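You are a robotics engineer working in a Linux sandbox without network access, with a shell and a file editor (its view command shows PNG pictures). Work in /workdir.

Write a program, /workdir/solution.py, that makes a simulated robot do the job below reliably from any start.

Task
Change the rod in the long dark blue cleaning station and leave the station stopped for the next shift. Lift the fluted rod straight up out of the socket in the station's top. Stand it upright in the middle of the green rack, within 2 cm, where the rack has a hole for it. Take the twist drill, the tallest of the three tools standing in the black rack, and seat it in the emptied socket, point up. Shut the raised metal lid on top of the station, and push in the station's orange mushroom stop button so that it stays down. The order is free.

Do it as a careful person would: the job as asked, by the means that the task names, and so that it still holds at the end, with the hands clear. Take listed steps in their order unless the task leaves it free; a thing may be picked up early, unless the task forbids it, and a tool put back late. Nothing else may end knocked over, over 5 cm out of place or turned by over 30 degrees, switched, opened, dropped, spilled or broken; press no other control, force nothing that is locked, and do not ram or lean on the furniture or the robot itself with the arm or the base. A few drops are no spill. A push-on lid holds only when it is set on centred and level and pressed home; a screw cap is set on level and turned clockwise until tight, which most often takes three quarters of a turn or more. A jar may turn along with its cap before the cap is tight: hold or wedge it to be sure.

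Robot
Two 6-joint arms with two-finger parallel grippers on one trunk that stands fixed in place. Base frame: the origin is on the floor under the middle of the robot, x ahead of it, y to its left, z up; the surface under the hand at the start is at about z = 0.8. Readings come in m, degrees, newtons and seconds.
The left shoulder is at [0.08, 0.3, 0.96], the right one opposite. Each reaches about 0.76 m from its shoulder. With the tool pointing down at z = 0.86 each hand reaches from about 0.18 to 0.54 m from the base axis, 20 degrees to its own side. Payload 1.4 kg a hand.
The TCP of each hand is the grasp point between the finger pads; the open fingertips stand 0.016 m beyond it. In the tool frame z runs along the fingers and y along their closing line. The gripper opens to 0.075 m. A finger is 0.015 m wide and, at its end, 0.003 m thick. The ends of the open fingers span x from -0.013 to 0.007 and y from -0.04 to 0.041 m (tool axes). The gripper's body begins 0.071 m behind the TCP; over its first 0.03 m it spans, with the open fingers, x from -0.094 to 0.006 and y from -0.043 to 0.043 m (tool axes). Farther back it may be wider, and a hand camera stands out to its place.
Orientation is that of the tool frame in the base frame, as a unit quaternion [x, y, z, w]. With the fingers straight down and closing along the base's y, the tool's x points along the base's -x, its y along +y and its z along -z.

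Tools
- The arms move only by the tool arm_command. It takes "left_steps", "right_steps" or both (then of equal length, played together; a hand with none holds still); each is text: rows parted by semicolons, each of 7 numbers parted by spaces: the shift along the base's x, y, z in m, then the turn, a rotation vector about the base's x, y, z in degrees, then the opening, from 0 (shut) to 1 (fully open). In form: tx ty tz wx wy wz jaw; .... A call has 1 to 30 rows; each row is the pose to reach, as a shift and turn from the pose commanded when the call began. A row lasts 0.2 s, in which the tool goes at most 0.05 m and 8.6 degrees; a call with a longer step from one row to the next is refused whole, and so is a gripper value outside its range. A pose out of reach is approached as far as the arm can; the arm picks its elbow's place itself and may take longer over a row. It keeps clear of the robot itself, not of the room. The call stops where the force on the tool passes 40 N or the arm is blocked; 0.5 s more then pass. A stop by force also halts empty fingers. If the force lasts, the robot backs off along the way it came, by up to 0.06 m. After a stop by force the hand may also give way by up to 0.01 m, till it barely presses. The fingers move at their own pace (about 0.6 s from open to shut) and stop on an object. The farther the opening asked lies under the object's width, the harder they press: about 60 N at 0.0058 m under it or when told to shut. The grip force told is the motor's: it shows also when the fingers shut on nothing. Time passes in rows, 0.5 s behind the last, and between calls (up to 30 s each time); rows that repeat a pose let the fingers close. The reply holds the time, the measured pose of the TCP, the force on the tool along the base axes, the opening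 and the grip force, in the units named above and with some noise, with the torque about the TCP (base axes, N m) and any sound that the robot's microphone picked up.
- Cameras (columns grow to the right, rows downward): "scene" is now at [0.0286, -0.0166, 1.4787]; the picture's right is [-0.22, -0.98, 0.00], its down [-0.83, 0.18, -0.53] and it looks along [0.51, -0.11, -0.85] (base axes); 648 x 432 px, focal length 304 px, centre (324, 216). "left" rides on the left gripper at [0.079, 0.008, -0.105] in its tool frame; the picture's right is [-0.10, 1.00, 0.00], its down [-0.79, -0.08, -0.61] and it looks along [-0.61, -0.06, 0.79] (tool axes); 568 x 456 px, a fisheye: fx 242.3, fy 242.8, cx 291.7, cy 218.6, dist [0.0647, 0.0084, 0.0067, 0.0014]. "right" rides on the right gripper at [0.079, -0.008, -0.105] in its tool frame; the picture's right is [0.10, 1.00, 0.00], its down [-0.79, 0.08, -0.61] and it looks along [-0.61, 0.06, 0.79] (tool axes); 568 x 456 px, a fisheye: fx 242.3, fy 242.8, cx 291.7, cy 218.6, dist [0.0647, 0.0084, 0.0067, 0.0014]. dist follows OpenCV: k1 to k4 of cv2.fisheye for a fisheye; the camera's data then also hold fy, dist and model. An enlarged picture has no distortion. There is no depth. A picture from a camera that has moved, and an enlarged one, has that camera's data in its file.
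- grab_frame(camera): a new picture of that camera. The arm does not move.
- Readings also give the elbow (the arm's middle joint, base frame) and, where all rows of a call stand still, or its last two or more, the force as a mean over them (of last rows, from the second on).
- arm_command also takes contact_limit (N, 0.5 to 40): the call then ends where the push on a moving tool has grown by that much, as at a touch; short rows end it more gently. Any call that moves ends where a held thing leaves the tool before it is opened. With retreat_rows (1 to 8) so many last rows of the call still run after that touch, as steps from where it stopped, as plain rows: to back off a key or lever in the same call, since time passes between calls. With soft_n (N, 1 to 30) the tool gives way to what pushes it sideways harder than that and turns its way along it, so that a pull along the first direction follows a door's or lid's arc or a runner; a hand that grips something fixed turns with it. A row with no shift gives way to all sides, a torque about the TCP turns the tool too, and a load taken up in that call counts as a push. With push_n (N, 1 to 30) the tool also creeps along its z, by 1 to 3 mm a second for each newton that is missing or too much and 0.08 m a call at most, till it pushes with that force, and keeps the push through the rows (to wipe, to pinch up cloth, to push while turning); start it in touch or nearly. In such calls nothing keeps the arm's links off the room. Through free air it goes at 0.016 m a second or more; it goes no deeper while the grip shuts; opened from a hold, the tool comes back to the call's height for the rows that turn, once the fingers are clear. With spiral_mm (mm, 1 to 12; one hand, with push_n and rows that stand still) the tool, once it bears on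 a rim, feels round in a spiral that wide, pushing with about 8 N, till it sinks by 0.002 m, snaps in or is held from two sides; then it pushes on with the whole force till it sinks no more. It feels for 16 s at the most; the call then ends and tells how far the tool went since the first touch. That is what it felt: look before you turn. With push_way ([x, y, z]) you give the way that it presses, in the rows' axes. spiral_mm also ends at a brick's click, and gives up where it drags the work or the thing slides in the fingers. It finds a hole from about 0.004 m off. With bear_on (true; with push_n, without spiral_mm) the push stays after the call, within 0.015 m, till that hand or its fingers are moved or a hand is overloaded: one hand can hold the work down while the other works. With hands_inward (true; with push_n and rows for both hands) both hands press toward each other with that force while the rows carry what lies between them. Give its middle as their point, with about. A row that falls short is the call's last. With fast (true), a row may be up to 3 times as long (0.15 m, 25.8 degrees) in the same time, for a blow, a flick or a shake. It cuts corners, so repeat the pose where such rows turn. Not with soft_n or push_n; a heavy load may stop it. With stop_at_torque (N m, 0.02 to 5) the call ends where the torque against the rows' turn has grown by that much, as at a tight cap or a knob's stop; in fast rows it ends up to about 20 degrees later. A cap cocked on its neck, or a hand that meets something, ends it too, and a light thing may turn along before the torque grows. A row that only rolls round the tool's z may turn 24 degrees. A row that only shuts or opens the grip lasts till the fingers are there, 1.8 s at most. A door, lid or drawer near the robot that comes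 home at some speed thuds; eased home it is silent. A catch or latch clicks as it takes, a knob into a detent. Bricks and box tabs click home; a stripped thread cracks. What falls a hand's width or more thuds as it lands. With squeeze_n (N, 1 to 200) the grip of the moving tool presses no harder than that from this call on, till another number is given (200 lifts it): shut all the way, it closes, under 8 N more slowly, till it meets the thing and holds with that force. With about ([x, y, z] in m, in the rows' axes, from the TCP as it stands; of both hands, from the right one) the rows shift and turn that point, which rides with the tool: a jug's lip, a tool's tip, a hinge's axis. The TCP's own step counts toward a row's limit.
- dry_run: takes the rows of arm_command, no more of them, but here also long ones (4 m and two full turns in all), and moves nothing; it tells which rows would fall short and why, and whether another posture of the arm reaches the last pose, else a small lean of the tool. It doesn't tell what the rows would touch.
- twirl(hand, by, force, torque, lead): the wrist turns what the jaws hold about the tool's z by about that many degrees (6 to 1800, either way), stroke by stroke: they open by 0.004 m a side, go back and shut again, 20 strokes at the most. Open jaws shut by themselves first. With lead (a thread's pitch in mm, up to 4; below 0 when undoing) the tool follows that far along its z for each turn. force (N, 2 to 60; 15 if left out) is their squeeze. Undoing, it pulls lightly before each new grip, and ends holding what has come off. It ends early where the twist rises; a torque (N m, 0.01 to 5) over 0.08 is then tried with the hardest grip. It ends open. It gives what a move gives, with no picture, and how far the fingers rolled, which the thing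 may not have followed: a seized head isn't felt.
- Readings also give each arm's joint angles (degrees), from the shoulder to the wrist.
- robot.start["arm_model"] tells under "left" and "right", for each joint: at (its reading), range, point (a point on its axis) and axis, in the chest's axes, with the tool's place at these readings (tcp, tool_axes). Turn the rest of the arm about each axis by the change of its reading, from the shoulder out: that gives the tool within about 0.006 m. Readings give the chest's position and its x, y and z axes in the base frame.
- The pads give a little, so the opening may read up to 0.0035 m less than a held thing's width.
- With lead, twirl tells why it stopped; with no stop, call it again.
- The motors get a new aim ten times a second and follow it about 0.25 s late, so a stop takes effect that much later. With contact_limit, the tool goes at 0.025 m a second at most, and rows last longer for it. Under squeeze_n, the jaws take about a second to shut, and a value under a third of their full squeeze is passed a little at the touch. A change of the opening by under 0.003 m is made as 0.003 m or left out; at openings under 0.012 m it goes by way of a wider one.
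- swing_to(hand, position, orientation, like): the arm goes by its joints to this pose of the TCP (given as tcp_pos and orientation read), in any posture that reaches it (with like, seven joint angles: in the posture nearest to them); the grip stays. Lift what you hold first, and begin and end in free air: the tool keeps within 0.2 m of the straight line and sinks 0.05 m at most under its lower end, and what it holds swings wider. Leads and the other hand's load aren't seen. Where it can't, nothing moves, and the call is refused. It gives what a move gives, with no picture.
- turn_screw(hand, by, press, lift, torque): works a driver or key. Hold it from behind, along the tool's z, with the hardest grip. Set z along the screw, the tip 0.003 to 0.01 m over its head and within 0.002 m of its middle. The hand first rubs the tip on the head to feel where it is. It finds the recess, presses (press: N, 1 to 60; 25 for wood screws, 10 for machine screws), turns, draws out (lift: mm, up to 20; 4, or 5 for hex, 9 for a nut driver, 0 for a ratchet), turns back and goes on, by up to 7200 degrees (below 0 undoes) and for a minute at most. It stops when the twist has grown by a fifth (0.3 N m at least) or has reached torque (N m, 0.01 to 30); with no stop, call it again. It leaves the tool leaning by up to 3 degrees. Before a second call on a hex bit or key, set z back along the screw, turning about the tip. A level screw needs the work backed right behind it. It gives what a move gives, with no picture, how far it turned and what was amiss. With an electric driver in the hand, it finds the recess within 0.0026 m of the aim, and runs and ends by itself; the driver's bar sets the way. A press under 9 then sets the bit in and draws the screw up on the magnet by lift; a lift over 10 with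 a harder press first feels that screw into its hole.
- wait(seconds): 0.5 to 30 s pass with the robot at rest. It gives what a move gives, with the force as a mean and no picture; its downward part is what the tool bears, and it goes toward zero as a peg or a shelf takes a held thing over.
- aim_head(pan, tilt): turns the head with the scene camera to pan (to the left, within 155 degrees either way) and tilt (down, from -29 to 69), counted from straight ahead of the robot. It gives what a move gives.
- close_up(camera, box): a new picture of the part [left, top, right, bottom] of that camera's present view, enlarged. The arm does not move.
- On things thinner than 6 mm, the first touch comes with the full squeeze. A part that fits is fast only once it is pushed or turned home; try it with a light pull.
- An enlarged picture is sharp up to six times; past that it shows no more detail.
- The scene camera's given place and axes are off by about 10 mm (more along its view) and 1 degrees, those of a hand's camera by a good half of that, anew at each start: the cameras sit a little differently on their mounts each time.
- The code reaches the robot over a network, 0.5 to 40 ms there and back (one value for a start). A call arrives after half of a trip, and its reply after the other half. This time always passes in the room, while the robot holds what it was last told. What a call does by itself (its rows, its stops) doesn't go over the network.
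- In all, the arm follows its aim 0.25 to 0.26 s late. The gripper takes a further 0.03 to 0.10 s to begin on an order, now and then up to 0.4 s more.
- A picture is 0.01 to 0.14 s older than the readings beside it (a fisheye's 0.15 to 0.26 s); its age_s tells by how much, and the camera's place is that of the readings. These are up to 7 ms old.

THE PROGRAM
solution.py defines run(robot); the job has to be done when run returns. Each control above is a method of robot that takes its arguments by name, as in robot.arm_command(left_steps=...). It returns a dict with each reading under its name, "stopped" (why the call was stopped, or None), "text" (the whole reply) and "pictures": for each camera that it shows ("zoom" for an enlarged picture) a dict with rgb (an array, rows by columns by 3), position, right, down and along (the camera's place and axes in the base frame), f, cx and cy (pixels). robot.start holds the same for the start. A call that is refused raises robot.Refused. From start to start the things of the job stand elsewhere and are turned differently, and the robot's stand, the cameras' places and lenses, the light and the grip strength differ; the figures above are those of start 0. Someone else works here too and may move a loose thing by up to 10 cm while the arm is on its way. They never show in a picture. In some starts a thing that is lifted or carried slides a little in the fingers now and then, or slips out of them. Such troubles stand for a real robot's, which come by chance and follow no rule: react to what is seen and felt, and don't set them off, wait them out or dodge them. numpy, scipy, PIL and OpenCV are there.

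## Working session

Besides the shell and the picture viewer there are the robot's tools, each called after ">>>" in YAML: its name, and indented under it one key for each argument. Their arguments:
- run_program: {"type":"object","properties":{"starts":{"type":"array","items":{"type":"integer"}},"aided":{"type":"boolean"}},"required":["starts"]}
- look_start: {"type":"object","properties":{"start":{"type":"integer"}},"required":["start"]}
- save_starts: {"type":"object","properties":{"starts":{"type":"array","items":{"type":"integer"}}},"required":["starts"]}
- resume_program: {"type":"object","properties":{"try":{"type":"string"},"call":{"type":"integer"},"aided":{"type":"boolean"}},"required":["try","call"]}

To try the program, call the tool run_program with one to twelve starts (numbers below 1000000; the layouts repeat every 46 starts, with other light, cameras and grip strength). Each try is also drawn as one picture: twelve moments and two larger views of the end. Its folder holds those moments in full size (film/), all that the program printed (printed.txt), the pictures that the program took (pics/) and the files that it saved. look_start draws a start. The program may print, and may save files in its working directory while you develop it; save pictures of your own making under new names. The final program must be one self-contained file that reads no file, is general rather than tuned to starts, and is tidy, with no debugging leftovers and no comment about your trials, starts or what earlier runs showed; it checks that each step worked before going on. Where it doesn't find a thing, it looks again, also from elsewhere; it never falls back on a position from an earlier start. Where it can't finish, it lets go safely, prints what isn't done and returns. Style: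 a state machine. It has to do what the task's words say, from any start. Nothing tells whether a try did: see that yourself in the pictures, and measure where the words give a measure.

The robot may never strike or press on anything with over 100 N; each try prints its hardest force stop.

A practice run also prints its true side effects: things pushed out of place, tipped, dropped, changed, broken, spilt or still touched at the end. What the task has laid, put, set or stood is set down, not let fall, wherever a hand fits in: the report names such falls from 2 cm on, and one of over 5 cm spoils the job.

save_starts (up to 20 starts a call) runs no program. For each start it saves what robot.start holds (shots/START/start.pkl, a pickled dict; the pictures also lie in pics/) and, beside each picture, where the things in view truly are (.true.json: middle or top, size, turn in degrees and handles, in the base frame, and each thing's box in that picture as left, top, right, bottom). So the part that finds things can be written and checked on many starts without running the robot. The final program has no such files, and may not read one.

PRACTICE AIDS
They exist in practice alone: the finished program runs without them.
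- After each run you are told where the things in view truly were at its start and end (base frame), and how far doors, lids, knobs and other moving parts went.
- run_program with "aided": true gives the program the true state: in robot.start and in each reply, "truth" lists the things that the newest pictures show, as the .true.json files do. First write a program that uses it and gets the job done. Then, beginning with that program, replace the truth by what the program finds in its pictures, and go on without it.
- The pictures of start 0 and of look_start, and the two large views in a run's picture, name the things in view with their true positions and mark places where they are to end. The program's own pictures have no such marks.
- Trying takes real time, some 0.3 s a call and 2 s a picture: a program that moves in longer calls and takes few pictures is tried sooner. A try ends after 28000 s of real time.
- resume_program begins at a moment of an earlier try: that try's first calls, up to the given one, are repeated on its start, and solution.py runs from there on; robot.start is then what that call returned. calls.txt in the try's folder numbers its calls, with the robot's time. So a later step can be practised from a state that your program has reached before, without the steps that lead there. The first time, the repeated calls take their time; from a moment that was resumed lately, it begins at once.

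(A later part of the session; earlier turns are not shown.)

```bash
cd /workdir; sed -n 1,240p solution.py
```

```text
"""Changes the rod in the cleaning station, shuts its lid and presses its stop button."""
import collections
import contextlib
import copy
import dataclasses
import itertools

import cv2
import numpy as np
from scipy import ndimage
from scipy.optimize import least_squares, lsq_linear
from scipy.spatial.transform import Rotation

UP = np.array([0.0, 0.0, 1.0])
TABLE = 0.8

# The arm: shoulder, link lengths, joint ranges, stiffness (N m / rad) and friction as an angle,
# which at the shoulder grows with each metre of reach.
SHOULDER = np.array([0.06, 0.3, 0.96])
SHOULDER_OUT, UPPER_ARM, WRIST = 0.02, 0.264, 0.0738
FOREARM = np.array([-0.06, 0.0, 0.245])
HAND = np.array([0.044, 0.0, 0.1665])
JOINT_LOW = np.radians([-148, -88, 25, -88, -88, -118])
JOINT_HIGH = np.radians([148, 118, 175, 88, 88, 118])
STIFFNESS = np.array([80.0, 80.0, 80.0, 10.0, 10.0, 10.0])
FRICTION = np.radians([0.2, 0.0, 0.5, 0.5, 0.2, 0.25])
FRICTION_BY_REACH = np.radians([0.0, 1.4, 0.0, 0.0, 0.0, 0.0])
FULL_OPENING = 0.075

# The reach left unused where there is a choice, since a straight arm's friction reads as a great force.
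UNUSED_REACH = 0.007

# The way from which each joint comes to a fine position, and how far it draws back to do so.
APPROACH = np.array([1, 1, -1, 1, 1, 1])
RUN_UP = np.radians([0.6, 0.0, 0.7, 0.7, 0.7, 0.7])


class Trouble(Exception):
    """A step did not work out."""


def unit(v):
    return v / np.linalg.norm(v, axis=-1, keepdims=True)


def turn(rotvec):
    return Rotation.from_rotvec(rotvec).as_matrix()


def rotvec(matrix):
    return Rotation.from_matrix(matrix).as_rotvec()


def spin(axis, angle):
    """The rotation about the x, y or z axis (0, 1, 2)."""
    i, j = (axis + 1) % 3, (axis + 2) % 3
    matrix = np.eye(3)
    matrix[i, i] = matrix[j, j] = np.cos(angle)
    matrix[j, i] = np.sin(angle)
    matrix[i, j] = -matrix[j, i]
    return matrix


def align(a, b):
    """The shortest rotation that takes direction a to direction b."""
    axis = np.cross(a, b)
    size = np.linalg.norm(axis)
    return turn(axis * np.arctan2(size, a @ b) / max(size, 1e-12))


def facing(heading, pitch):
    """Tool axes for fingers that point along a heading, pitched below level (degrees)."""
    return spin(2, np.radians(heading)) @ spin(1, np.radians(90 + pitch))


def level(heading):
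    return np.array([np.cos(np.radians(heading)), np.sin(np.radians(heading)), 0.0])


class Frame:
    """The place and axes of a thing."""

    def __init__(self, origin, axes=None):
        self.origin = np.array(origin, float)
        self.axes = np.eye(3) if axes is None else axes

    def __call__(self, local):
        return self.origin + np.asarray(local, float) @ self.axes.T

    def __mul__(self, other):
        return Frame(self(other.origin), self.axes @ other.axes)

    def local(self, points):
        return (np.asarray(points, float) - self.origin) @ self.axes

    def inverse(self):
        return Frame(self.local(np.zeros(3)), self.axes.T)

    def moved(self, change):
        """This frame shifted and turned along its own axes."""
        return self * Frame(change[:3], turn(change[3:]))

    def shifted(self, shift):
        return Frame(self.origin + shift, self.axes)

    @property
    def up(self):
        return self.axes[:, 2]


def bearing(side, point):
    """The heading from a shoulder to a point."""
    return np.degrees(np.arctan2(point[1] - SHOULDER[1] * side, point[0] - SHOULDER[0]))


def chain(side, q):
    """The tool's frame, and each joint's place and axis at these joint angles."""
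    base = spin(2, q[0])
    first = SHOULDER * [1, side, 1]
    shoulder = first + base[:, 0] * SHOULDER_OUT
    elbow = shoulder + (base @ spin(1, q[1]))[:, 2] * UPPER_ARM
    wrist = elbow + base @ spin(1, q[1] + q[2]) @ FOREARM
    link = base @ spin(1, q[1] + q[2] + q[3])
    hand = wrist + link[:, 2] * WRIST
    axes = link @ spin(0, q[4]) @ spin(2, q[5])
    places = np.array([first, shoulder, elbow, wrist, hand, hand])
    hinges = np.array([UP, base[:, 1], base[:, 1], base[:, 1], link[:, 0], axes[:, 2]])
    return Frame(hand + axes @ HAND, axes), places, hinges


def jacobian(side, q, point):
    _, places, hinges = chain(side, q)
    return np.vstack([np.cross(hinges, point - places).T, hinges.T])


def solve(side, tool):
    """The joint angles that come nearest to a tool pose, and how much farther the arm could stretch."""
    hand = tool(-HAND) - SHOULDER * [1, side, 1]
    swivel = np.arctan2(hand[1], hand[0])
    local = spin(2, -swivel) @ tool.axes
    pitch = (np.arctan2(local[0, 2], local[2, 2]) + np.pi / 2) % (2 * np.pi) - np.pi / 2
    out = np.hypot(hand[0], hand[1]) - SHOULDER_OUT - WRIST * np.sin(pitch)
    rise = hand[2] - WRIST * np.cos(pitch)
    fore, crank = np.linalg.norm(FOREARM), np.arctan2(FOREARM[0], FOREARM[2])
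    longest = np.linalg.norm(UPPER_ARM * UP + spin(1, JOINT_LOW[2]) @ FOREARM)
    span = min(np.hypot(out, rise), longest)
    bend = np.arccos(max((span ** 2 - UPPER_ARM ** 2 - fore ** 2) / (2 * UPPER_ARM * fore), -1))
    lean = np.arctan2(out, rise) - np.arctan2(fore * np.sin(bend), UPPER_ARM + fore * np.cos(bend))
    q = [swivel, lean, bend - crank, pitch - lean - bend + crank,
         -np.arcsin(local[1, 2]), np.arctan2(local[1, 0], local[1, 1])]
    return np.array(q), longest - np.hypot(out, rise)


class View:
    """A picture with the place and the lens of the camera that took it."""

    def __init__(self, picture):
        self.rgb = picture['rgb'].astype(np.float32)
        axes = np.array([picture['right'], picture['down'], picture['along']]).T
        self.camera = Frame(picture['position'], Rotation.from_matrix(axes).as_matrix())
        self.focal = np.array([picture['f'], picture.get('fy', picture['f'])])
        self.centre = np.array([picture['cx'], picture['cy']]) - 0.5
        self.bulge = np.array(picture['dist']) if picture.get('model') == 'fisheye' else None
        self.size = np.array(self.rgb.shape[1::-1])

    def bent(self, angle):
        return angle * np.polyval(np.r_[self.bulge[::-1], 1.0], angle ** 2)

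    def project(self, points):
        local = self.camera.local(points)
        if self.bulge is None:
            return local[..., :2] / np.maximum(local[..., 2:], 1e-6) * self.focal + self.centre
        off = np.linalg.norm(local[..., :2], axis=-1, keepdims=True) + 1e-12
        angle = np.minimum(np.arctan2(off, local[..., 2:]), 1.5)
        return local[..., :2] * self.bent(angle) / off * self.focal + self.centre

    def rays(self, pixels):
        flat = (np.asarray(pixels, float) - self.centre) / self.focal
        off = np.linalg.norm(flat, axis=-1, keepdims=True) + 1e-12
        if self.bulge is None:
            angle = np.arctan(off)
        else:
            table = np.linspace(0, 1.5, 600)
            angle = np.interp(off, self.bent(table), table)
        return np.concatenate([flat / off * np.sin(angle), np.cos(angle)], -1) @ self.camera.axes.T

    def meet(self, pixels, frame):
        """Where the rays of these pixels meet a frame's x-y plane, in that frame."""
        rays, eye = self.rays(pixels) @ frame.axes, frame.local(self.camera.origin)
        return eye - rays * eye[2] / rays[..., 2:]

    def carried(self, motion):
        """The same picture, with the camera's place moved."""
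        other = copy.copy(self)
        other.camera = motion * self.camera
        return other

    def without(self, points, radius):
        """The same picture, smeared so far round these points that what stands there does not show."""
        mask, width = np.zeros(self.rgb.shape[:2], np.float32), 1.0
        for point in points:
            pixel, size = self.project(point), radius * self.focal[0] / np.linalg.norm(point - self.camera.origin)
            if self.shows(pixel, -size):
                cv2.circle(mask, tuple(map(int, pixel)), int(size), 1, -1)
                width = max(width, size)
        other, mask = copy.copy(self), cv2.GaussianBlur(mask, (0, 0), width / 6)[..., None]
        other.rgb = self.rgb + mask * (cv2.GaussianBlur(self.rgb, (0, 0), width) - self.rgb)
        return other

    def box(self, points, least):
        """A square of the picture round these points, at least so many pixels wide."""
        pixels = self.project(points).reshape(-1, 2)
        low, high = np.clip(pixels.min(0), 0, self.size), np.clip(pixels.max(0), 0, self.size)
        half = np.minimum(max(least, (high - low).max()), self.size) / 2
        middle = np.clip((low + high) / 2, half, self.size - half)
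        return [int(v) for v in np.r_[middle - half, middle + half]]

    def shows(self, pixels, border=2):
        inside = ((pixels > border) & (pixels < self.size - 1 - border)).all(-1)
        if self.bulge is not None:
            inside &= np.linalg.norm((pixels - self.centre) / self.focal, axis=-1) < 1.15
        return inside

    def sample(self, pixels):
        pixels = pixels.astype(np.float32)
        return cv2.remap(self.rgb, pixels[..., 0], pixels[..., 1], cv2.INTER_LINEAR,
                         borderMode=cv2.BORDER_REPLICATE)


# The racks: spacing of the holes, their bore and chamfer, and the height of the top.
PITCH, BORE, CHAMFER, RACK_TOP = 0.038, 0.0055, 0.0008, TABLE + 0.034

# The station: height of its top, the ring round the socket, the stop button with its disc, and the
# socket's place as seen from that button along the station's own axes.
STATION_TOP = TABLE + 0.0745
RING_RADIUS, RING_WALL = 0.01255, 0.0004
DISC_RADIUS, CAP_RADIUS, CAP_HEIGHT, CAP_TRAVEL = 0.036, 0.0213, 0.03, 0.006
BUTTON_TO_SOCKET = np.array([0.046, 0.398, 0.0])

ROD_RADIUS, ROD_CHAMFER = 0.005, 0.0005
```

>>> run_program:
  starts: [262,263,264,265,266,267,268,269,270,271,272,273]

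```text
start 262: the program ran to its end; ended at 289 s after 207 calls; force stops 0; side effects: none; picture: runs/048_start262/film.png
truly, at the start (base frame, m): fluted ball-nose rod middle [0.742, 0.311, 0.906], turned 0.0 degrees; finished rod rack middle [0.406, 0.41, 0.817], turned 172.0 degrees; carbide drill middle [0.45, 0.208, 0.852], turned 141.0 degrees; station rod socket top [0.742, 0.311, 0.856], turned 0.0 degrees; demagnetiser lid middle [0.764, 0.26, 0.946], turned to 105.0 degrees (shut 0.0, open 105.0); station emergency stop middle [0.696, -0.087, 0.899], slid to 0.0 (shut 0.0, open 0.006); short end mill middle [0.412, 0.246, 0.844], turned 47.0 degrees; incoming rod rack middle [0.45, 0.227, 0.817], turned 0.0 degrees; short end mill middle [0.488, 0.208, 0.844], turned -125.0 degrees; short end mill middle [0.374, 0.453, 0.844], turned 172.0 degrees; carbide rod blank middle [0.535, -0.108, 0.809], turned -90.0 degrees; grey rod tray middle [0.535, -0.07, 0.808], turned 0.0 degrees; green rod tray middle [0.535, 0.547, 0.808], turned 0.0 degrees; tube cap middle [0.5, -0.615, 0.901], turned 0.0 degrees; packing tube middle [0.5, -0.615, 0.85], turned 0.0 degrees; gauge lifting lever middle [0.675, -0.51, 0.876], slid to -0.0 (shut 0.0, open 0.022)
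truly, at the end (base frame, m): fluted ball-nose rod middle [0.406, 0.41, 0.858], turned 17.0 degrees; finished rod rack middle [0.406, 0.41, 0.817], turned 172.0 degrees; carbide drill middle [0.742, 0.311, 0.901], turned 94.0 degrees; station rod socket top [0.742, 0.311, 0.856], turned 0.0 degrees; demagnetiser lid middle [0.764, 0.177, 0.874], turned to -0.0 degrees (shut 0.0, open 105.0); station emergency stop middle [0.696, -0.087, 0.893], slid to 0.006 (shut 0.0, open 0.006); short end mill middle [0.374, 0.453, 0.844], turned 172.0 degrees
truly, parts that move: demagnetiser lid turns from 0 (shut) to 105 (open) degrees: 105 at the start, -0 to 105 on the way, -0 at the end; station emergency stop slides from 0 (shut) to 6 (open) mm: 0 at the start, 0 to 6 on the way, 6 at the end; gauge lifting lever slides from 0 (shut) to 22 (open) mm: -0 at the start, -0 to -0 on the way, -0 at the end; station power selector turns from 0 (shut) to 60 (open) degrees: 60 at the start, 60 to 60 on the way, 60 at the end; blow button slides from 0 (shut) to 4 (open) mm: -0 at the start, -0 to -0 on the way, -0 at the end; stop button slides from 0 (shut) to 4 (open) mm: -0 at the start, -0 to -0 on the way, -0 at the end; demag button slides from 0 (shut) to 4 (open) mm: -0 at the start, -0 to -0 on the way, -0 at the end; reset button slides from 0 (shut) to 4 (open) mm: -0 at the start, -0 to -0 on the way, -0 at the end

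start 263: the program ran to its end; ended at 337 s after 259 calls; force stops 1, the hardest at 40 N; side effects: none; picture: runs/048_start263/film.png
truly, at the start (base frame, m): fluted ball-nose rod middle [0.742, 0.311, 0.906], turned 0.0 degrees; finished rod rack middle [0.342, 0.294, 0.817], turned -50.0 degrees; carbide drill middle [0.45, 0.085, 0.852], turned 141.0 degrees; station rod socket top [0.742, 0.311, 0.856], turned 0.0 degrees; demagnetiser lid middle [0.764, 0.26, 0.946], turned to 105.0 degrees (shut 0.0, open 105.0); station emergency stop middle [0.696, -0.087, 0.899], slid to 0.0 (shut 0.0, open 0.006); short end mill middle [0.337, 0.24, 0.844], turned -50.0 degrees; short end mill middle [0.412, 0.123, 0.844], turned 47.0 degrees; green rod tray middle [0.535, 0.424, 0.808], turned 0.0 degrees; incoming rod rack middle [0.45, 0.104, 0.817], turned 0.0 degrees; short end mill middle [0.488, 0.085, 0.844], turned -125.0 degrees; carbide rod blank middle [0.535, -0.108, 0.809], turned -90.0 degrees; grey rod tray middle [0.535, -0.07, 0.808], turned 0.0 degrees; thick end mill middle [0.535, 0.552, 0.81], turned -90.0 degrees; red rod tray middle [0.535, 0.564, 0.808], turned 0.0 degrees; tube cap middle [0.5, -0.615, 0.901], turned 0.0 degrees
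truly, at the end (base frame, m): fluted ball-nose rod middle [0.341, 0.294, 0.858], turned -35.0 degrees; finished rod rack middle [0.342, 0.294, 0.817], turned -50.0 degrees; carbide drill middle [0.742, 0.311, 0.901], turned 100.0 degrees; station rod socket top [0.742, 0.311, 0.856], turned 0.0 degrees; demagnetiser lid middle [0.764, 0.177, 0.874], turned to -0.0 degrees (shut 0.0, open 105.0); station emergency stop middle [0.696, -0.087, 0.893], slid to 0.006 (shut 0.0, open 0.006)
truly, parts that move: demagnetiser lid turns from 0 (shut) to 105 (open) degrees: 105 at the start, -0 to 105 on the way, -0 at the end; station emergency stop slides from 0 (shut) to 6 (open) mm: 0 at the start, 0 to 6 on the way, 6 at the end; gauge lifting lever slides from 0 (shut) to 22 (open) mm: -0 at the start, -0 to -0 on the way, -0 at the end; station power selector turns from 0 (shut) to 60 (open) degrees: 60 at the start, 60 to 60 on the way, 60 at the end; blow button slides from 0 (shut) to 4 (open) mm: -0 at the start, -0 to -0 on the way, -0 at the end; stop button slides from 0 (shut) to 4 (open) mm: -0 at the start, -0 to -0 on the way, -0 at the end; demag button slides from 0 (shut) to 4 (open) mm: -0 at the start, -0 to -0 on the way, -0 at the end; reset button slides from 0 (shut) to 4 (open) mm: -0 at the start, -0 to -0 on the way, -0 at the end
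inspect: the three tools in the black rack were not told apart

start 264: the program ran to its end; ended at 293 s after 204 calls; force stops 0; side effects: none; picture: runs/048_start264/film.png
truly, at the start (base frame, m): fluted ball-nose rod middle [0.742, 0.161, 0.906], turned 0.0 degrees; finished rod rack middle [0.394, 0.175, 0.817], turned -80.0 degrees; carbide drill middle [0.408, -0.019, 0.852], turned 141.0 degrees; station rod socket top [0.742, 0.161, 0.856], turned 0.0 degrees; demagnetiser lid middle [0.764, 0.11, 0.946], turned to 105.0 degrees (shut 0.0, open 105.0); station emergency stop middle [0.696, -0.237, 0.899], slid to 0.0 (shut 0.0, open 0.006); green rod tray middle [0.493, 0.32, 0.808], turned 0.0 degrees; carbide rod blank middle [0.535, -0.258, 0.809], turned -90.0 degrees; short end mill middle [0.363, 0.131, 0.844], turned -80.0 degrees; grey rod tray middle [0.535, -0.22, 0.808], turned 0.0 degrees; thick end mill middle [0.493, 0.448, 0.81], turned -90.0 degrees; red rod tray middle [0.493, 0.46, 0.808], turned 0.0 degrees; short end mill middle [0.37, 0.019, 0.844], turned 47.0 degrees; short end mill middle [0.446, -0.019, 0.844], turned -125.0 degrees; incoming rod rack middle [0.408, 0.0, 0.817], turned 0.0 degrees
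truly, at the end (base frame, m): fluted ball-nose rod middle [0.394, 0.175, 0.858], turned -9.0 degrees; finished rod rack middle [0.394, 0.175, 0.817], turned -80.0 degrees; carbide drill middle [0.743, 0.161, 0.901], turned 96.0 degrees; station rod socket top [0.742, 0.161, 0.856], turned 0.0 degrees; demagnetiser lid middle [0.764, 0.027, 0.874], turned to -0.0 degrees (shut 0.0, open 105.0); station emergency stop middle [0.696, -0.237, 0.893], slid to 0.006 (shut 0.0, open 0.006)
truly, parts that move: demagnetiser lid turns from 0 (shut) to 105 (open) degrees: 105 at the start, -0 to 105 on the way, -0 at the end; station emergency stop slides from 0 (shut) to 6 (open) mm: 0 at the start, 0 to 6 on the way, 6 at the end; blow button slides from 0 (shut) to 4 (open) mm: -0 at the start, -0 to -0 on the way, -0 at the end; stop button slides from 0 (shut) to 4 (open) mm: -0 at the start, -0 to -0 on the way, -0 at the end; reset button slides from 0 (shut) to 4 (open) mm: -0 at the start, -0 to -0 on the way, -0 at the end; station power selector turns from 0 (shut) to 60 (open) degrees: 60 at the start, 60 to 60 on the way, 60 at the end; gauge lifting lever slides from 0 (shut) to 22 (open) mm: -0 at the start, -0 to -0 on the way, -0 at the end; demag button slides from 0 (shut) to 4 (open) mm: -0 at the start, -0 to -0 on the way, -0 at the end

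start 265: the program ran to its end; ended at 292 s after 202 calls; force stops 0; side effects: none; picture: runs/048_start265/film.png
truly, at the start (base frame, m): fluted ball-nose rod middle [0.742, 0.061, 0.906], turned 0.0 degrees; finished rod rack middle [0.308, 0.159, 0.817], turned -128.0 degrees; carbide drill middle [0.45, -0.074, 0.852], turned 141.0 degrees; station rod socket top [0.742, 0.061, 0.856], turned 0.0 degrees; demagnetiser lid middle [0.764, 0.01, 0.946], turned to 105.0 degrees (shut 0.0, open 105.0); station emergency stop middle [0.696, -0.337, 0.899], slid to 0.0 (shut 0.0, open 0.006); grey rod tray middle [0.535, -0.32, 0.808], turned 0.0 degrees; green rod tray middle [0.535, 0.265, 0.808], turned 0.0 degrees; carbide rod blank middle [0.535, -0.358, 0.809], turned -90.0 degrees; thick end mill middle [0.535, 0.393, 0.81], turned -90.0 degrees; red rod tray middle [0.535, 0.405, 0.808], turned 0.0 degrees; short end mill middle [0.255, 0.153, 0.844], turned -128.0 degrees; short end mill middle [0.488, -0.074, 0.844], turned -125.0 degrees; incoming rod rack middle [0.45, -0.055, 0.817], turned 0.0 degrees; short end mill middle [0.412, -0.036, 0.844], turned 47.0 degrees
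truly, at the end (base frame, m): fluted ball-nose rod middle [0.307, 0.159, 0.858], turned -44.0 degrees; finished rod rack middle [0.308, 0.159, 0.817], turned -128.0 degrees; carbide drill middle [0.743, 0.061, 0.901], turned 93.0 degrees; station rod socket top [0.742, 0.061, 0.856], turned 0.0 degrees; demagnetiser lid middle [0.764, -0.073, 0.874], turned to -0.0 degrees (shut 0.0, open 105.0); station emergency stop middle [0.696, -0.337, 0.893], slid to 0.006 (shut 0.0, open 0.006)
truly, parts that move: demagnetiser lid turns from 0 (shut) to 105 (open) degrees: 105 at the start, -0 to 105 on the way, -0 at the end; station emergency stop slides from 0 (shut) to 6 (open) mm: 0 at the start, 0 to 6 on the way, 6 at the end; station power selector turns from 0 (shut) to 60 (open) degrees: 60 at the start, 60 to 60 on the way, 60 at the end; gauge lifting lever slides from 0 (shut) to 22 (open) mm: -0 at the start, -0 to -0 on the way, -0 at the end; blow button slides from 0 (shut) to 4 (open) mm: -0 at the start, -0 to -0 on the way, -0 at the end; stop button slides from 0 (shut) to 4 (open) mm: -0 at the start, -0 to -0 on the way, -0 at the end; demag button slides from 0 (shut) to 4 (open) mm: -0 at the start, -0 to -0 on the way, -0 at the end; reset button slides from 0 (shut) to 4 (open) mm: -0 at the start, -0 to -0 on the way, -0 at the end

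start 266: the program ran to its end; ended at 315 s after 221 calls; force stops 0; side effects: none; picture: runs/048_start266/film.png
truly, at the start (base frame, m): fluted ball-nose rod middle [0.742, 0.061, 0.906], turned 0.0 degrees; finished rod rack middle [0.338, 0.073, 0.817], turned -173.0 degrees; carbide drill middle [0.316, -0.119, 0.852], turned 141.0 degrees; station rod socket top [0.742, 0.061, 0.856], turned 0.0 degrees; demagnetiser lid middle [0.764, 0.01, 0.946], turned to 105.0 degrees (shut 0.0, open 105.0); station emergency stop middle [0.696, -0.337, 0.899], slid to 0.0 (shut 0.0, open 0.006); thick end mill middle [0.401, 0.348, 0.81], turned -90.0 degrees; red rod tray middle [0.401, 0.36, 0.808], turned 0.0 degrees; green rod tray middle [0.401, 0.22, 0.808], turned 0.0 degrees; grey rod tray middle [0.535, -0.32, 0.808], turned 0.0 degrees; carbide rod blank middle [0.535, -0.358, 0.809], turned -90.0 degrees; short end mill middle [0.354, -0.119, 0.844], turned -125.0 degrees; short end mill middle [0.296, 0.106, 0.844], turned -173.0 degrees; incoming rod rack middle [0.316, -0.1, 0.817], turned 0.0 degrees; short end mill middle [0.278, -0.081, 0.844], turned 47.0 degrees
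truly, at the end (base frame, m): fluted ball-nose rod middle [0.338, 0.073, 0.858], turned 1.0 degrees; finished rod rack middle [0.338, 0.073, 0.817], turned -173.0 degrees; carbide drill middle [0.743, 0.061, 0.901], turned -166.0 degrees; station rod socket top [0.742, 0.061, 0.856], turned 0.0 degrees; demagnetiser lid middle [0.764, -0.073, 0.874], turned to -0.0 degrees (shut 0.0, open 105.0); station emergency stop middle [0.696, -0.337, 0.893], slid to 0.006 (shut 0.0, open 0.006)
truly, parts that move: demagnetiser lid turns from 0 (shut) to 105 (open) degrees: 105 at the start, -0 to 105 on the way, -0 at the end; station emergency stop slides from 0 (shut) to 6 (open) mm: 0 at the start, 0 to 6 on the way, 6 at the end; station power selector turns from 0 (shut) to 60 (open) degrees: 60 at the start, 60 to 60 on the way, 60 at the end; gauge lifting lever slides from 0 (shut) to 22 (open) mm: -0 at the start, -0 to -0 on the way, -0 at the end; blow button slides from 0 (shut) to 4 (open) mm: -0 at the start, -0 to -0 on the way, -0 at the end; stop button slides from 0 (shut) to 4 (open) mm: -0 at the start, -0 to -0 on the way, -0 at the end; demag button slides from 0 (shut) to 4 (open) mm: -0 at the start, -0 to -0 on the way, -0 at the end; reset button slides from 0 (shut) to 4 (open) mm: -0 at the start, -0 to -0 on the way, -0 at the end

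start 267: the program ran to its end; ended at 369 s after 276 calls; force stops 1, the hardest at 40 N; side effects: none; picture: runs/048_start267/film.png
truly, at the start (base frame, m): fluted ball-nose rod middle [0.742, 0.061, 0.906], turned 0.0 degrees; finished rod rack middle [0.346, 0.17, 0.817], turned -96.0 degrees; carbide drill middle [0.45, -0.046, 0.852], turned 141.0 degrees; station rod socket top [0.742, 0.061, 0.856], turned 0.0 degrees; demagnetiser lid middle [0.764, 0.01, 0.946], turned to 105.0 degrees (shut 0.0, open 105.0); station emergency stop middle [0.696, -0.337, 0.899], slid to 0.0 (shut 0.0, open 0.006); green rod tray middle [0.535, 0.293, 0.808], turned 0.0 degrees; grey rod tray middle [0.535, -0.32, 0.808], turned 0.0 degrees; carbide rod blank middle [0.535, -0.358, 0.809], turned -90.0 degrees; short end mill middle [0.304, 0.136, 0.844], turned -96.0 degrees; thick end mill middle [0.535, 0.421, 0.81], turned -90.0 degrees; red rod tray middle [0.535, 0.433, 0.808], turned 0.0 degrees; short end mill middle [0.488, -0.046, 0.844], turned -125.0 degrees; incoming rod rack middle [0.45, -0.027, 0.817], turned 0.0 degrees; short end mill middle [0.412, -0.008, 0.844], turned 47.0 degrees; stop button middle [0.757, -0.311, 0.882], slid to -0.0 (shut 0.0, open 0.004)
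truly, at the end (base frame, m): fluted ball-nose rod middle [0.346, 0.17, 0.858], turned -39.0 degrees; finished rod rack middle [0.346, 0.17, 0.817], turned -96.0 degrees; carbide drill middle [0.742, 0.061, 0.901], turned 87.0 degrees; station rod socket top [0.742, 0.061, 0.856], turned 0.0 degrees; demagnetiser lid middle [0.764, -0.073, 0.874], turned to -0.0 degrees (shut 0.0, open 105.0); station emergency stop middle [0.696, -0.337, 0.893], slid to 0.006 (shut 0.0, open 0.006)
truly, parts that move: demagnetiser lid turns from 0 (shut) to 105 (open) degrees: 105 at the start, -0 to 105 on the way, -0 at the end; station emergency stop slides from 0 (shut) to 6 (open) mm: 0 at the start, 0 to 6 on the way, 6 at the end; stop button slides from 0 (shut) to 4 (open) mm: -0 at the start, -0 to -0 on the way, -0 at the end; blow button slides from 0 (shut) to 4 (open) mm: -0 at the start, -0 to -0 on the way, -0 at the end; station power selector turns from 0 (shut) to 60 (open) degrees: 60 at the start, 60 to 60 on the way, 60 at the end; gauge lifting lever slides from 0 (shut) to 22 (open) mm: -0 at the start, -0 to -0 on the way, -0 at the end; demag button slides from 0 (shut) to 4 (open) mm: -0 at the start, -0 to -0 on the way, -0 at the end; reset button slides from 0 (shut) to 4 (open) mm: -0 at the start, -0 to -0 on the way, -0 at the end
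take_piece: the socket was lost from view
set_piece: the left arm was stopped: stopped in row 7 (left hand): the force on the tool passed its limit at 40 N (the readings are from after the stop); the commanded pose is now the measured one

start 268: the program ran to its end; ended at 298 s after 206 calls; force stops 0; side effects: none; picture: runs/048_start268/film.png
truly, at the start (base frame, m): fluted ball-nose rod middle [0.742, 0.061, 0.906], turned 0.0 degrees; finished rod rack middle [0.328, 0.173, 0.817], turned 35.0 degrees; carbide drill middle [0.418, -0.119, 0.852], turned 141.0 degrees; station rod socket top [0.742, 0.061, 0.856], turned 0.0 degrees; demagnetiser lid middle [0.764, 0.01, 0.946], turned to 105.0 degrees (shut 0.0, open 105.0); station emergency stop middle [0.696, -0.337, 0.899], slid to 0.0 (shut 0.0, open 0.006); thick end mill middle [0.503, 0.348, 0.81], turned -90.0 degrees; short end mill middle [0.381, 0.164, 0.844], turned 35.0 degrees; red rod tray middle [0.503, 0.36, 0.808], turned 0.0 degrees; green rod tray middle [0.503, 0.22, 0.808], turned 0.0 degrees; grey rod tray middle [0.535, -0.32, 0.808], turned 0.0 degrees; carbide rod blank middle [0.535, -0.358, 0.809], turned -90.0 degrees; short end mill middle [0.456, -0.119, 0.844], turned -125.0 degrees; incoming rod rack middle [0.418, -0.1, 0.817], turned 0.0 degrees; short end mill middle [0.38, -0.081, 0.844], turned 47.0 degrees
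truly, at the end (base frame, m): fluted ball-nose rod middle [0.33, 0.172, 0.858], turned -29.0 degrees; finished rod rack middle [0.33, 0.172, 0.817], turned 35.0 degrees; carbide drill middle [0.742, 0.061, 0.901], turned 101.0 degrees; station rod socket top [0.742, 0.061, 0.856], turned 0.0 degrees; demagnetiser lid middle [0.764, -0.073, 0.874], turned to -0.0 degrees (shut 0.0, open 105.0); station emergency stop middle [0.696, -0.337, 0.893], slid to 0.006 (shut 0.0, open 0.006)
truly, parts that move: demagnetiser lid turns from 0 (shut) to 105 (open) degrees: 105 at the start, -0 to 105 on the way, -0 at the end; station emergency stop slides from 0 (shut) to 6 (open) mm: 0 at the start, 0 to 6 on the way, 6 at the end; station power selector turns from 0 (shut) to 60 (open) degrees: 60 at the start, 60 to 60 on the way, 60 at the end; gauge lifting lever slides from 0 (shut) to 22 (open) mm: -0 at the start, -0 to -0 on the way, -0 at the end; stop button slides from 0 (shut) to 4 (open) mm: -0 at the start, -0 to -0 on the way, -0 at the end; blow button slides from 0 (shut) to 4 (open) mm: -0 at the start, -0 to -0 on the way, -0 at the end; demag button slides from 0 (shut) to 4 (open) mm: -0 at the start, -0 to -0 on the way, -0 at the end; reset button slides from 0 (shut) to 4 (open) mm: -0 at the start, -0 to -0 on the way, -0 at the end

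start 269: the program ran to its end; ended at 324 s after 232 calls; force stops 0; side effects: none; picture: runs/048_start269/film.png
truly, at the start (base frame, m): fluted ball-nose rod middle [0.742, 0.061, 0.906], turned 0.0 degrees; finished rod rack middle [0.35, 0.214, 0.817], turned 32.0 degrees; carbide drill middle [0.45, -0.074, 0.852], turned 141.0 degrees; station rod socket top [0.742, 0.061, 0.856], turned 0.0 degrees; demagnetiser lid middle [0.764, 0.01, 0.946], turned to 105.0 degrees (shut 0.0, open 105.0); station emergency stop middle [0.696, -0.337, 0.899], slid to 0.0 (shut 0.0, open 0.006); short end mill middle [0.402, 0.202, 0.844], turned 32.0 degrees; grey rod tray middle [0.535, -0.32, 0.808], turned 0.0 degrees; green rod tray middle [0.535, 0.265, 0.808], turned 0.0 degrees; carbide rod blank middle [0.535, -0.358, 0.809], turned -90.0 degrees; thick end mill middle [0.535, 0.393, 0.81], turned -90.0 degrees; red rod tray middle [0.535, 0.405, 0.808], turned 0.0 degrees; short end mill middle [0.488, -0.074, 0.844], turned -125.0 degrees; incoming rod rack middle [0.45, -0.055, 0.817], turned 0.0 degrees; short end mill middle [0.412, -0.036, 0.844], turned 47.0 degrees
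truly, at the end (base frame, m): fluted ball-nose rod middle [0.349, 0.214, 0.858], turned -23.0 degrees; finished rod rack middle [0.35, 0.214, 0.817], turned 32.0 degrees; carbide drill middle [0.743, 0.061, 0.901], turned 97.0 degrees; station rod socket top [0.742, 0.061, 0.856], turned 0.0 degrees; demagnetiser lid middle [0.764, -0.073, 0.874], turned to -0.0 degrees (shut 0.0, open 105.0); station emergency stop middle [0.696, -0.337, 0.893], slid to 0.006 (shut 0.0, open 0.006)
truly, parts that move: demagnetiser lid turns from 0 (shut) to 105 (open) degrees: 105 at the start, -0 to 105 on the way, -0 at the end; station emergency stop slides from 0 (shut) to 6 (open) mm: 0 at the start, 0 to 6 on the way, 6 at the end; stop button slides from 0 (shut) to 4 (open) mm: -0 at the start, -0 to -0 on the way, -0 at the end; blow button slides from 0 (shut) to 4 (open) mm: -0 at the start, -0 to -0 on the way, -0 at the end; station power selector turns from 0 (shut) to 60 (open) degrees: 60 at the start, 60 to 60 on the way, 60 at the end; gauge lifting lever slides from 0 (shut) to 22 (open) mm: -0 at the start, -0 to -0 on the way, -0 at the end; demag button slides from 0 (shut) to 4 (open) mm: -0 at the start, -0 to -0 on the way, -0 at the end; reset button slides from 0 (shut) to 4 (open) mm: -0 at the start, -0 to -0 on the way, -0 at the end

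start 270: the program ran to its end; ended at 355 s after 266 calls; force stops 0; side effects: none; picture: runs/048_start270/film.png
truly, at the start (base frame, m): fluted ball-nose rod middle [0.742, 0.211, 0.906], turned 0.0 degrees; finished rod rack middle [0.389, 0.223, 0.817], turned -15.0 degrees; carbide drill middle [0.322, 0.031, 0.852], turned 141.0 degrees; station rod socket top [0.742, 0.211, 0.856], turned 0.0 degrees; demagnetiser lid middle [0.764, 0.16, 0.946], turned to 105.0 degrees (shut 0.0, open 105.0); station emergency stop middle [0.696, -0.187, 0.899], slid to 0.0 (shut 0.0, open 0.006); green rod tray middle [0.407, 0.37, 0.808], turned 0.0 degrees; short end mill middle [0.416, 0.176, 0.844], turned -15.0 degrees; carbide rod blank middle [0.535, -0.208, 0.809], turned -90.0 degrees; grey rod tray middle [0.535, -0.17, 0.808], turned 0.0 degrees; thick end mill middle [0.407, 0.498, 0.81], turned -90.0 degrees; red rod tray middle [0.407, 0.51, 0.808], turned 0.0 degrees; short end mill middle [0.284, 0.069, 0.844], turned 47.0 degrees; incoming rod rack middle [0.322, 0.05, 0.817], turned 0.0 degrees; short end mill middle [0.36, 0.031, 0.844], turned -125.0 degrees; gauge lifting lever middle [0.675, -0.61, 0.876], slid to -0.0 (shut 0.0, open 0.022)
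truly, at the end (base frame, m): fluted ball-nose rod middle [0.389, 0.224, 0.858], turned 48.0 degrees; finished rod rack middle [0.389, 0.223, 0.817], turned -15.0 degrees; carbide drill middle [0.742, 0.211, 0.901], turned 103.0 degrees; station rod socket top [0.742, 0.211, 0.856], turned 0.0 degrees; demagnetiser lid middle [0.764, 0.077, 0.874], turned to -0.0 degrees (shut 0.0, open 105.0); station emergency stop middle [0.696, -0.187, 0.893], slid to 0.006 (shut 0.0, open 0.006)
truly, parts that move: demagnetiser lid turns from 0 (shut) to 105 (open) degrees: 105 at the start, -0 to 105 on the way, -0 at the end; station emergency stop slides from 0 (shut) to 6 (open) mm: 0 at the start, 0 to 6 on the way, 6 at the end; gauge lifting lever slides from 0 (shut) to 22 (open) mm: -0 at the start, -0 to -0 on the way, -0 at the end; station power selector turns from 0 (shut) to 60 (open) degrees: 60 at the start, 60 to 60 on the way, 60 at the end; blow button slides from 0 (shut) to 4 (open) mm: -0 at the start, -0 to -0 on the way, -0 at the end; stop button slides from 0 (shut) to 4 (open) mm: -0 at the start, -0 to -0 on the way, -0 at the end; demag button slides from 0 (shut) to 4 (open) mm: -0 at the start, -0 to -0 on the way, -0 at the end; reset button slides from 0 (shut) to 4 (open) mm: -0 at the start, -0 to -0 on the way, -0 at the end

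start 271: the program ran to its end; ended at 311 s after 221 calls; force stops 0; side effects: none; picture: runs/048_start271/film.png
truly, at the start (base frame, m): fluted ball-nose rod middle [0.742, 0.061, 0.906], turned 0.0 degrees; finished rod rack middle [0.317, 0.081, 0.817], turned -177.0 degrees; carbide drill middle [0.264, -0.119, 0.852], turned 141.0 degrees; station rod socket top [0.742, 0.061, 0.856], turned 0.0 degrees; demagnetiser lid middle [0.764, 0.01, 0.946], turned to 105.0 degrees (shut 0.0, open 105.0); station emergency stop middle [0.696, -0.337, 0.899], slid to 0.0 (shut 0.0, open 0.006); thick end mill middle [0.349, 0.348, 0.81], turned -90.0 degrees; red rod tray middle [0.349, 0.36, 0.808], turned 0.0 degrees; green rod tray middle [0.349, 0.22, 0.808], turned 0.0 degrees; grey rod tray middle [0.535, -0.32, 0.808], turned 0.0 degrees; carbide rod blank middle [0.535, -0.358, 0.809], turned -90.0 degrees; short end mill middle [0.302, -0.119, 0.844], turned -125.0 degrees; short end mill middle [0.277, 0.117, 0.844], turned -177.0 degrees; incoming rod rack middle [0.264, -0.1, 0.817], turned 0.0 degrees; short end mill middle [0.226, -0.081, 0.844], turned 47.0 degrees
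truly, at the end (base frame, m): fluted ball-nose rod middle [0.317, 0.081, 0.858], turned -2.0 degrees; finished rod rack middle [0.317, 0.081, 0.817], turned -177.0 degrees; carbide drill middle [0.743, 0.061, 0.901], turned -168.0 degrees; station rod socket top [0.742, 0.061, 0.856], turned 0.0 degrees; demagnetiser lid middle [0.764, -0.073, 0.874], turned to -0.0 degrees (shut 0.0, open 105.0); station emergency stop middle [0.696, -0.337, 0.893], slid to 0.006 (shut 0.0, open 0.006)
truly, parts that move: demagnetiser lid turns from 0 (shut) to 105 (open) degrees: 105 at the start, -0 to 105 on the way, -0 at the end; station emergency stop slides from 0 (shut) to 6 (open) mm: 0 at the start, 0 to 6 on the way, 6 at the end; station power selector turns from 0 (shut) to 60 (open) degrees: 60 at the start, 60 to 60 on the way, 60 at the end; gauge lifting lever slides from 0 (shut) to 22 (open) mm: -0 at the start, -0 to -0 on the way, -0 at the end; blow button slides from 0 (shut) to 4 (open) mm: -0 at the start, -0 to -0 on the way, -0 at the end; stop button slides from 0 (shut) to 4 (open) mm: -0 at the start, -0 to -0 on the way, -0 at the end; demag button slides from 0 (shut) to 4 (open) mm: -0 at the start, -0 to -0 on the way, -0 at the end; reset button slides from 0 (shut) to 4 (open) mm: -0 at the start, -0 to -0 on the way, -0 at the end

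start 272: the program ran to its end; ended at 272 s after 197 calls; force stops 0; side effects: none; picture: runs/048_start272/film.png
truly, at the start (base frame, m): fluted ball-nose rod middle [0.742, -0.139, 0.906], turned 0.0 degrees; finished rod rack middle [0.258, -0.105, 0.817], turned 61.0 degrees; carbide drill middle [0.347, -0.319, 0.852], turned 141.0 degrees; station rod socket top [0.742, -0.139, 0.856], turned 0.0 degrees; demagnetiser lid middle [0.764, -0.19, 0.946], turned to 105.0 degrees (shut 0.0, open 105.0); station emergency stop middle [0.696, -0.537, 0.899], slid to 0.0 (shut 0.0, open 0.006); short end mill middle [0.385, -0.319, 0.844], turned -125.0 degrees; incoming rod rack middle [0.347, -0.3, 0.817], turned 0.0 degrees; short end mill middle [0.309, -0.281, 0.844], turned 47.0 degrees; red rod tray middle [0.432, 0.16, 0.808], turned 0.0 degrees; thick end mill middle [0.432, 0.148, 0.81], turned -90.0 degrees; short end mill middle [0.31, -0.09, 0.844], turned 61.0 degrees; grey rod tray middle [0.535, -0.52, 0.808], turned 0.0 degrees; green rod tray middle [0.432, 0.02, 0.808], turned 0.0 degrees; carbide rod blank middle [0.535, -0.558, 0.809], turned -90.0 degrees; stop button middle [0.757, -0.511, 0.882], slid to -0.0 (shut 0.0, open 0.004)
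truly, at the end (base frame, m): fluted ball-nose rod middle [0.258, -0.105, 0.858], turned 68.0 degrees; finished rod rack middle [0.258, -0.105, 0.817], turned 61.0 degrees; carbide drill middle [0.742, -0.139, 0.901], turned 118.0 degrees; station rod socket top [0.742, -0.139, 0.856], turned 0.0 degrees; demagnetiser lid middle [0.764, -0.273, 0.874], turned to -0.0 degrees (shut 0.0, open 105.0); station emergency stop middle [0.696, -0.537, 0.893], slid to 0.006 (shut 0.0, open 0.006)
truly, parts that move: demagnetiser lid turns from 0 (shut) to 105 (open) degrees: 105 at the start, -0 to 105 on the way, -0 at the end; station emergency stop slides from 0 (shut) to 6 (open) mm: 0 at the start, 0 to 6 on the way, 6 at the end; stop button slides from 0 (shut) to 4 (open) mm: -0 at the start, -0 to -0 on the way, -0 at the end; station power selector turns from 0 (shut) to 60 (open) degrees: 60 at the start, 60 to 60 on the way, 60 at the end; blow button slides from 0 (shut) to 4 (open) mm: -0 at the start, -0 to -0 on the way, -0 at the end; reset button slides from 0 (shut) to 4 (open) mm: -0 at the start, -0 to -0 on the way, -0 at the end; demag button slides from 0 (shut) to 4 (open) mm: -0 at the start, -0 to -0 on the way, -0 at the end; gauge lifting lever slides from 0 (shut) to 22 (open) mm: -0 at the start, -0 to -0 on the way, -0 at the end

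start 273: the program ran to its end; ended at 292 s after 206 calls; force stops 0; side effects: none; picture: runs/048_start273/film.png
truly, at the start (base frame, m): fluted ball-nose rod middle [0.742, 0.061, 0.906], turned 0.0 degrees; finished rod rack middle [0.376, 0.107, 0.817], turned 28.0 degrees; carbide drill middle [0.45, -0.163, 0.852], turned 141.0 degrees; station rod socket top [0.742, 0.061, 0.856], turned 0.0 degrees; demagnetiser lid middle [0.764, 0.01, 0.946], turned to 105.0 degrees (shut 0.0, open 105.0); station emergency stop middle [0.696, -0.337, 0.899], slid to 0.0 (shut 0.0, open 0.006); thick end mill middle [0.535, 0.304, 0.81], turned -90.0 degrees; grey rod tray middle [0.535, -0.32, 0.808], turned 0.0 degrees; red rod tray middle [0.535, 0.316, 0.808], turned 0.0 degrees; carbide rod blank middle [0.535, -0.358, 0.809], turned -90.0 degrees; short end mill middle [0.488, -0.163, 0.844], turned -125.0 degrees; incoming rod rack middle [0.45, -0.144, 0.817], turned 0.0 degrees; short end mill middle [0.412, -0.125, 0.844], turned 47.0 degrees; green rod tray middle [0.535, 0.176, 0.808], turned 0.0 degrees; short end mill middle [0.427, 0.091, 0.844], turned 28.0 degrees; stop button middle [0.757, -0.311, 0.882], slid to -0.0 (shut 0.0, open 0.004)
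truly, at the end (base frame, m): fluted ball-nose rod middle [0.376, 0.107, 0.858], turned -24.0 degrees; finished rod rack middle [0.376, 0.107, 0.817], turned 28.0 degrees; carbide drill middle [0.742, 0.061, 0.901], turned -170.0 degrees; station rod socket top [0.742, 0.061, 0.856], turned 0.0 degrees; demagnetiser lid middle [0.764, -0.073, 0.874], turned to -0.0 degrees (shut 0.0, open 105.0); station emergency stop middle [0.696, -0.337, 0.893], slid to 0.006 (shut 0.0, open 0.006)
truly, parts that move: demagnetiser lid turns from 0 (shut) to 105 (open) degrees: 105 at the start, -0 to 105 on the way, -0 at the end; station emergency stop slides from 0 (shut) to 6 (open) mm: 0 at the start, 0 to 6 on the way, 6 at the end; stop button slides from 0 (shut) to 4 (open) mm: -0 at the start, -0 to -0 on the way, -0 at the end; station power selector turns from 0 (shut) to 60 (open) degrees: 60 at the start, 60 to 60 on the way, 60 at the end; blow button slides from 0 (shut) to 4 (open) mm: -0 at the start, -0 to -0 on the way, -0 at the end; reset button slides from 0 (shut) to 4 (open) mm: -0 at the start, -0 to -0 on the way, -0 at the end; gauge lifting lever slides from 0 (shut) to 22 (open) mm: -0 at the start, -0 to -0 on the way, -0 at the end; demag button slides from 0 (shut) to 4 (open) mm: -0 at the start, -0 to -0 on the way, -0 at the end
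```

```bash
cd /workdir; for s in 263 267; do echo == $s; cat runs/048_start$s/printed.txt; grep -n -i -B3 -A2 "stopp\|passed" runs/048_start$s/calls.txt | cut -c1-260; done; head -5 runs/048_start263/calls.txt | cut -c1-200; ls runs/048_start263
```

```text
== 263
inspect: the three tools in the black rack were not told apart
== 267
take_piece: the socket was lost from view
set_piece: the left arm was stopped: stopped in row 7 (left hand): the force on the tool passed its limit at 40 N (the readings are from after the stop); the commanded pose is now the measured one
1 1.6 s arm_command
2 3.1 s arm_command
3 4.3 s swing_to
4 5.4 s arm_command
5 5.4 s close_up
calls.txt
film
film.png
pics
printed.txt
solution.py
```

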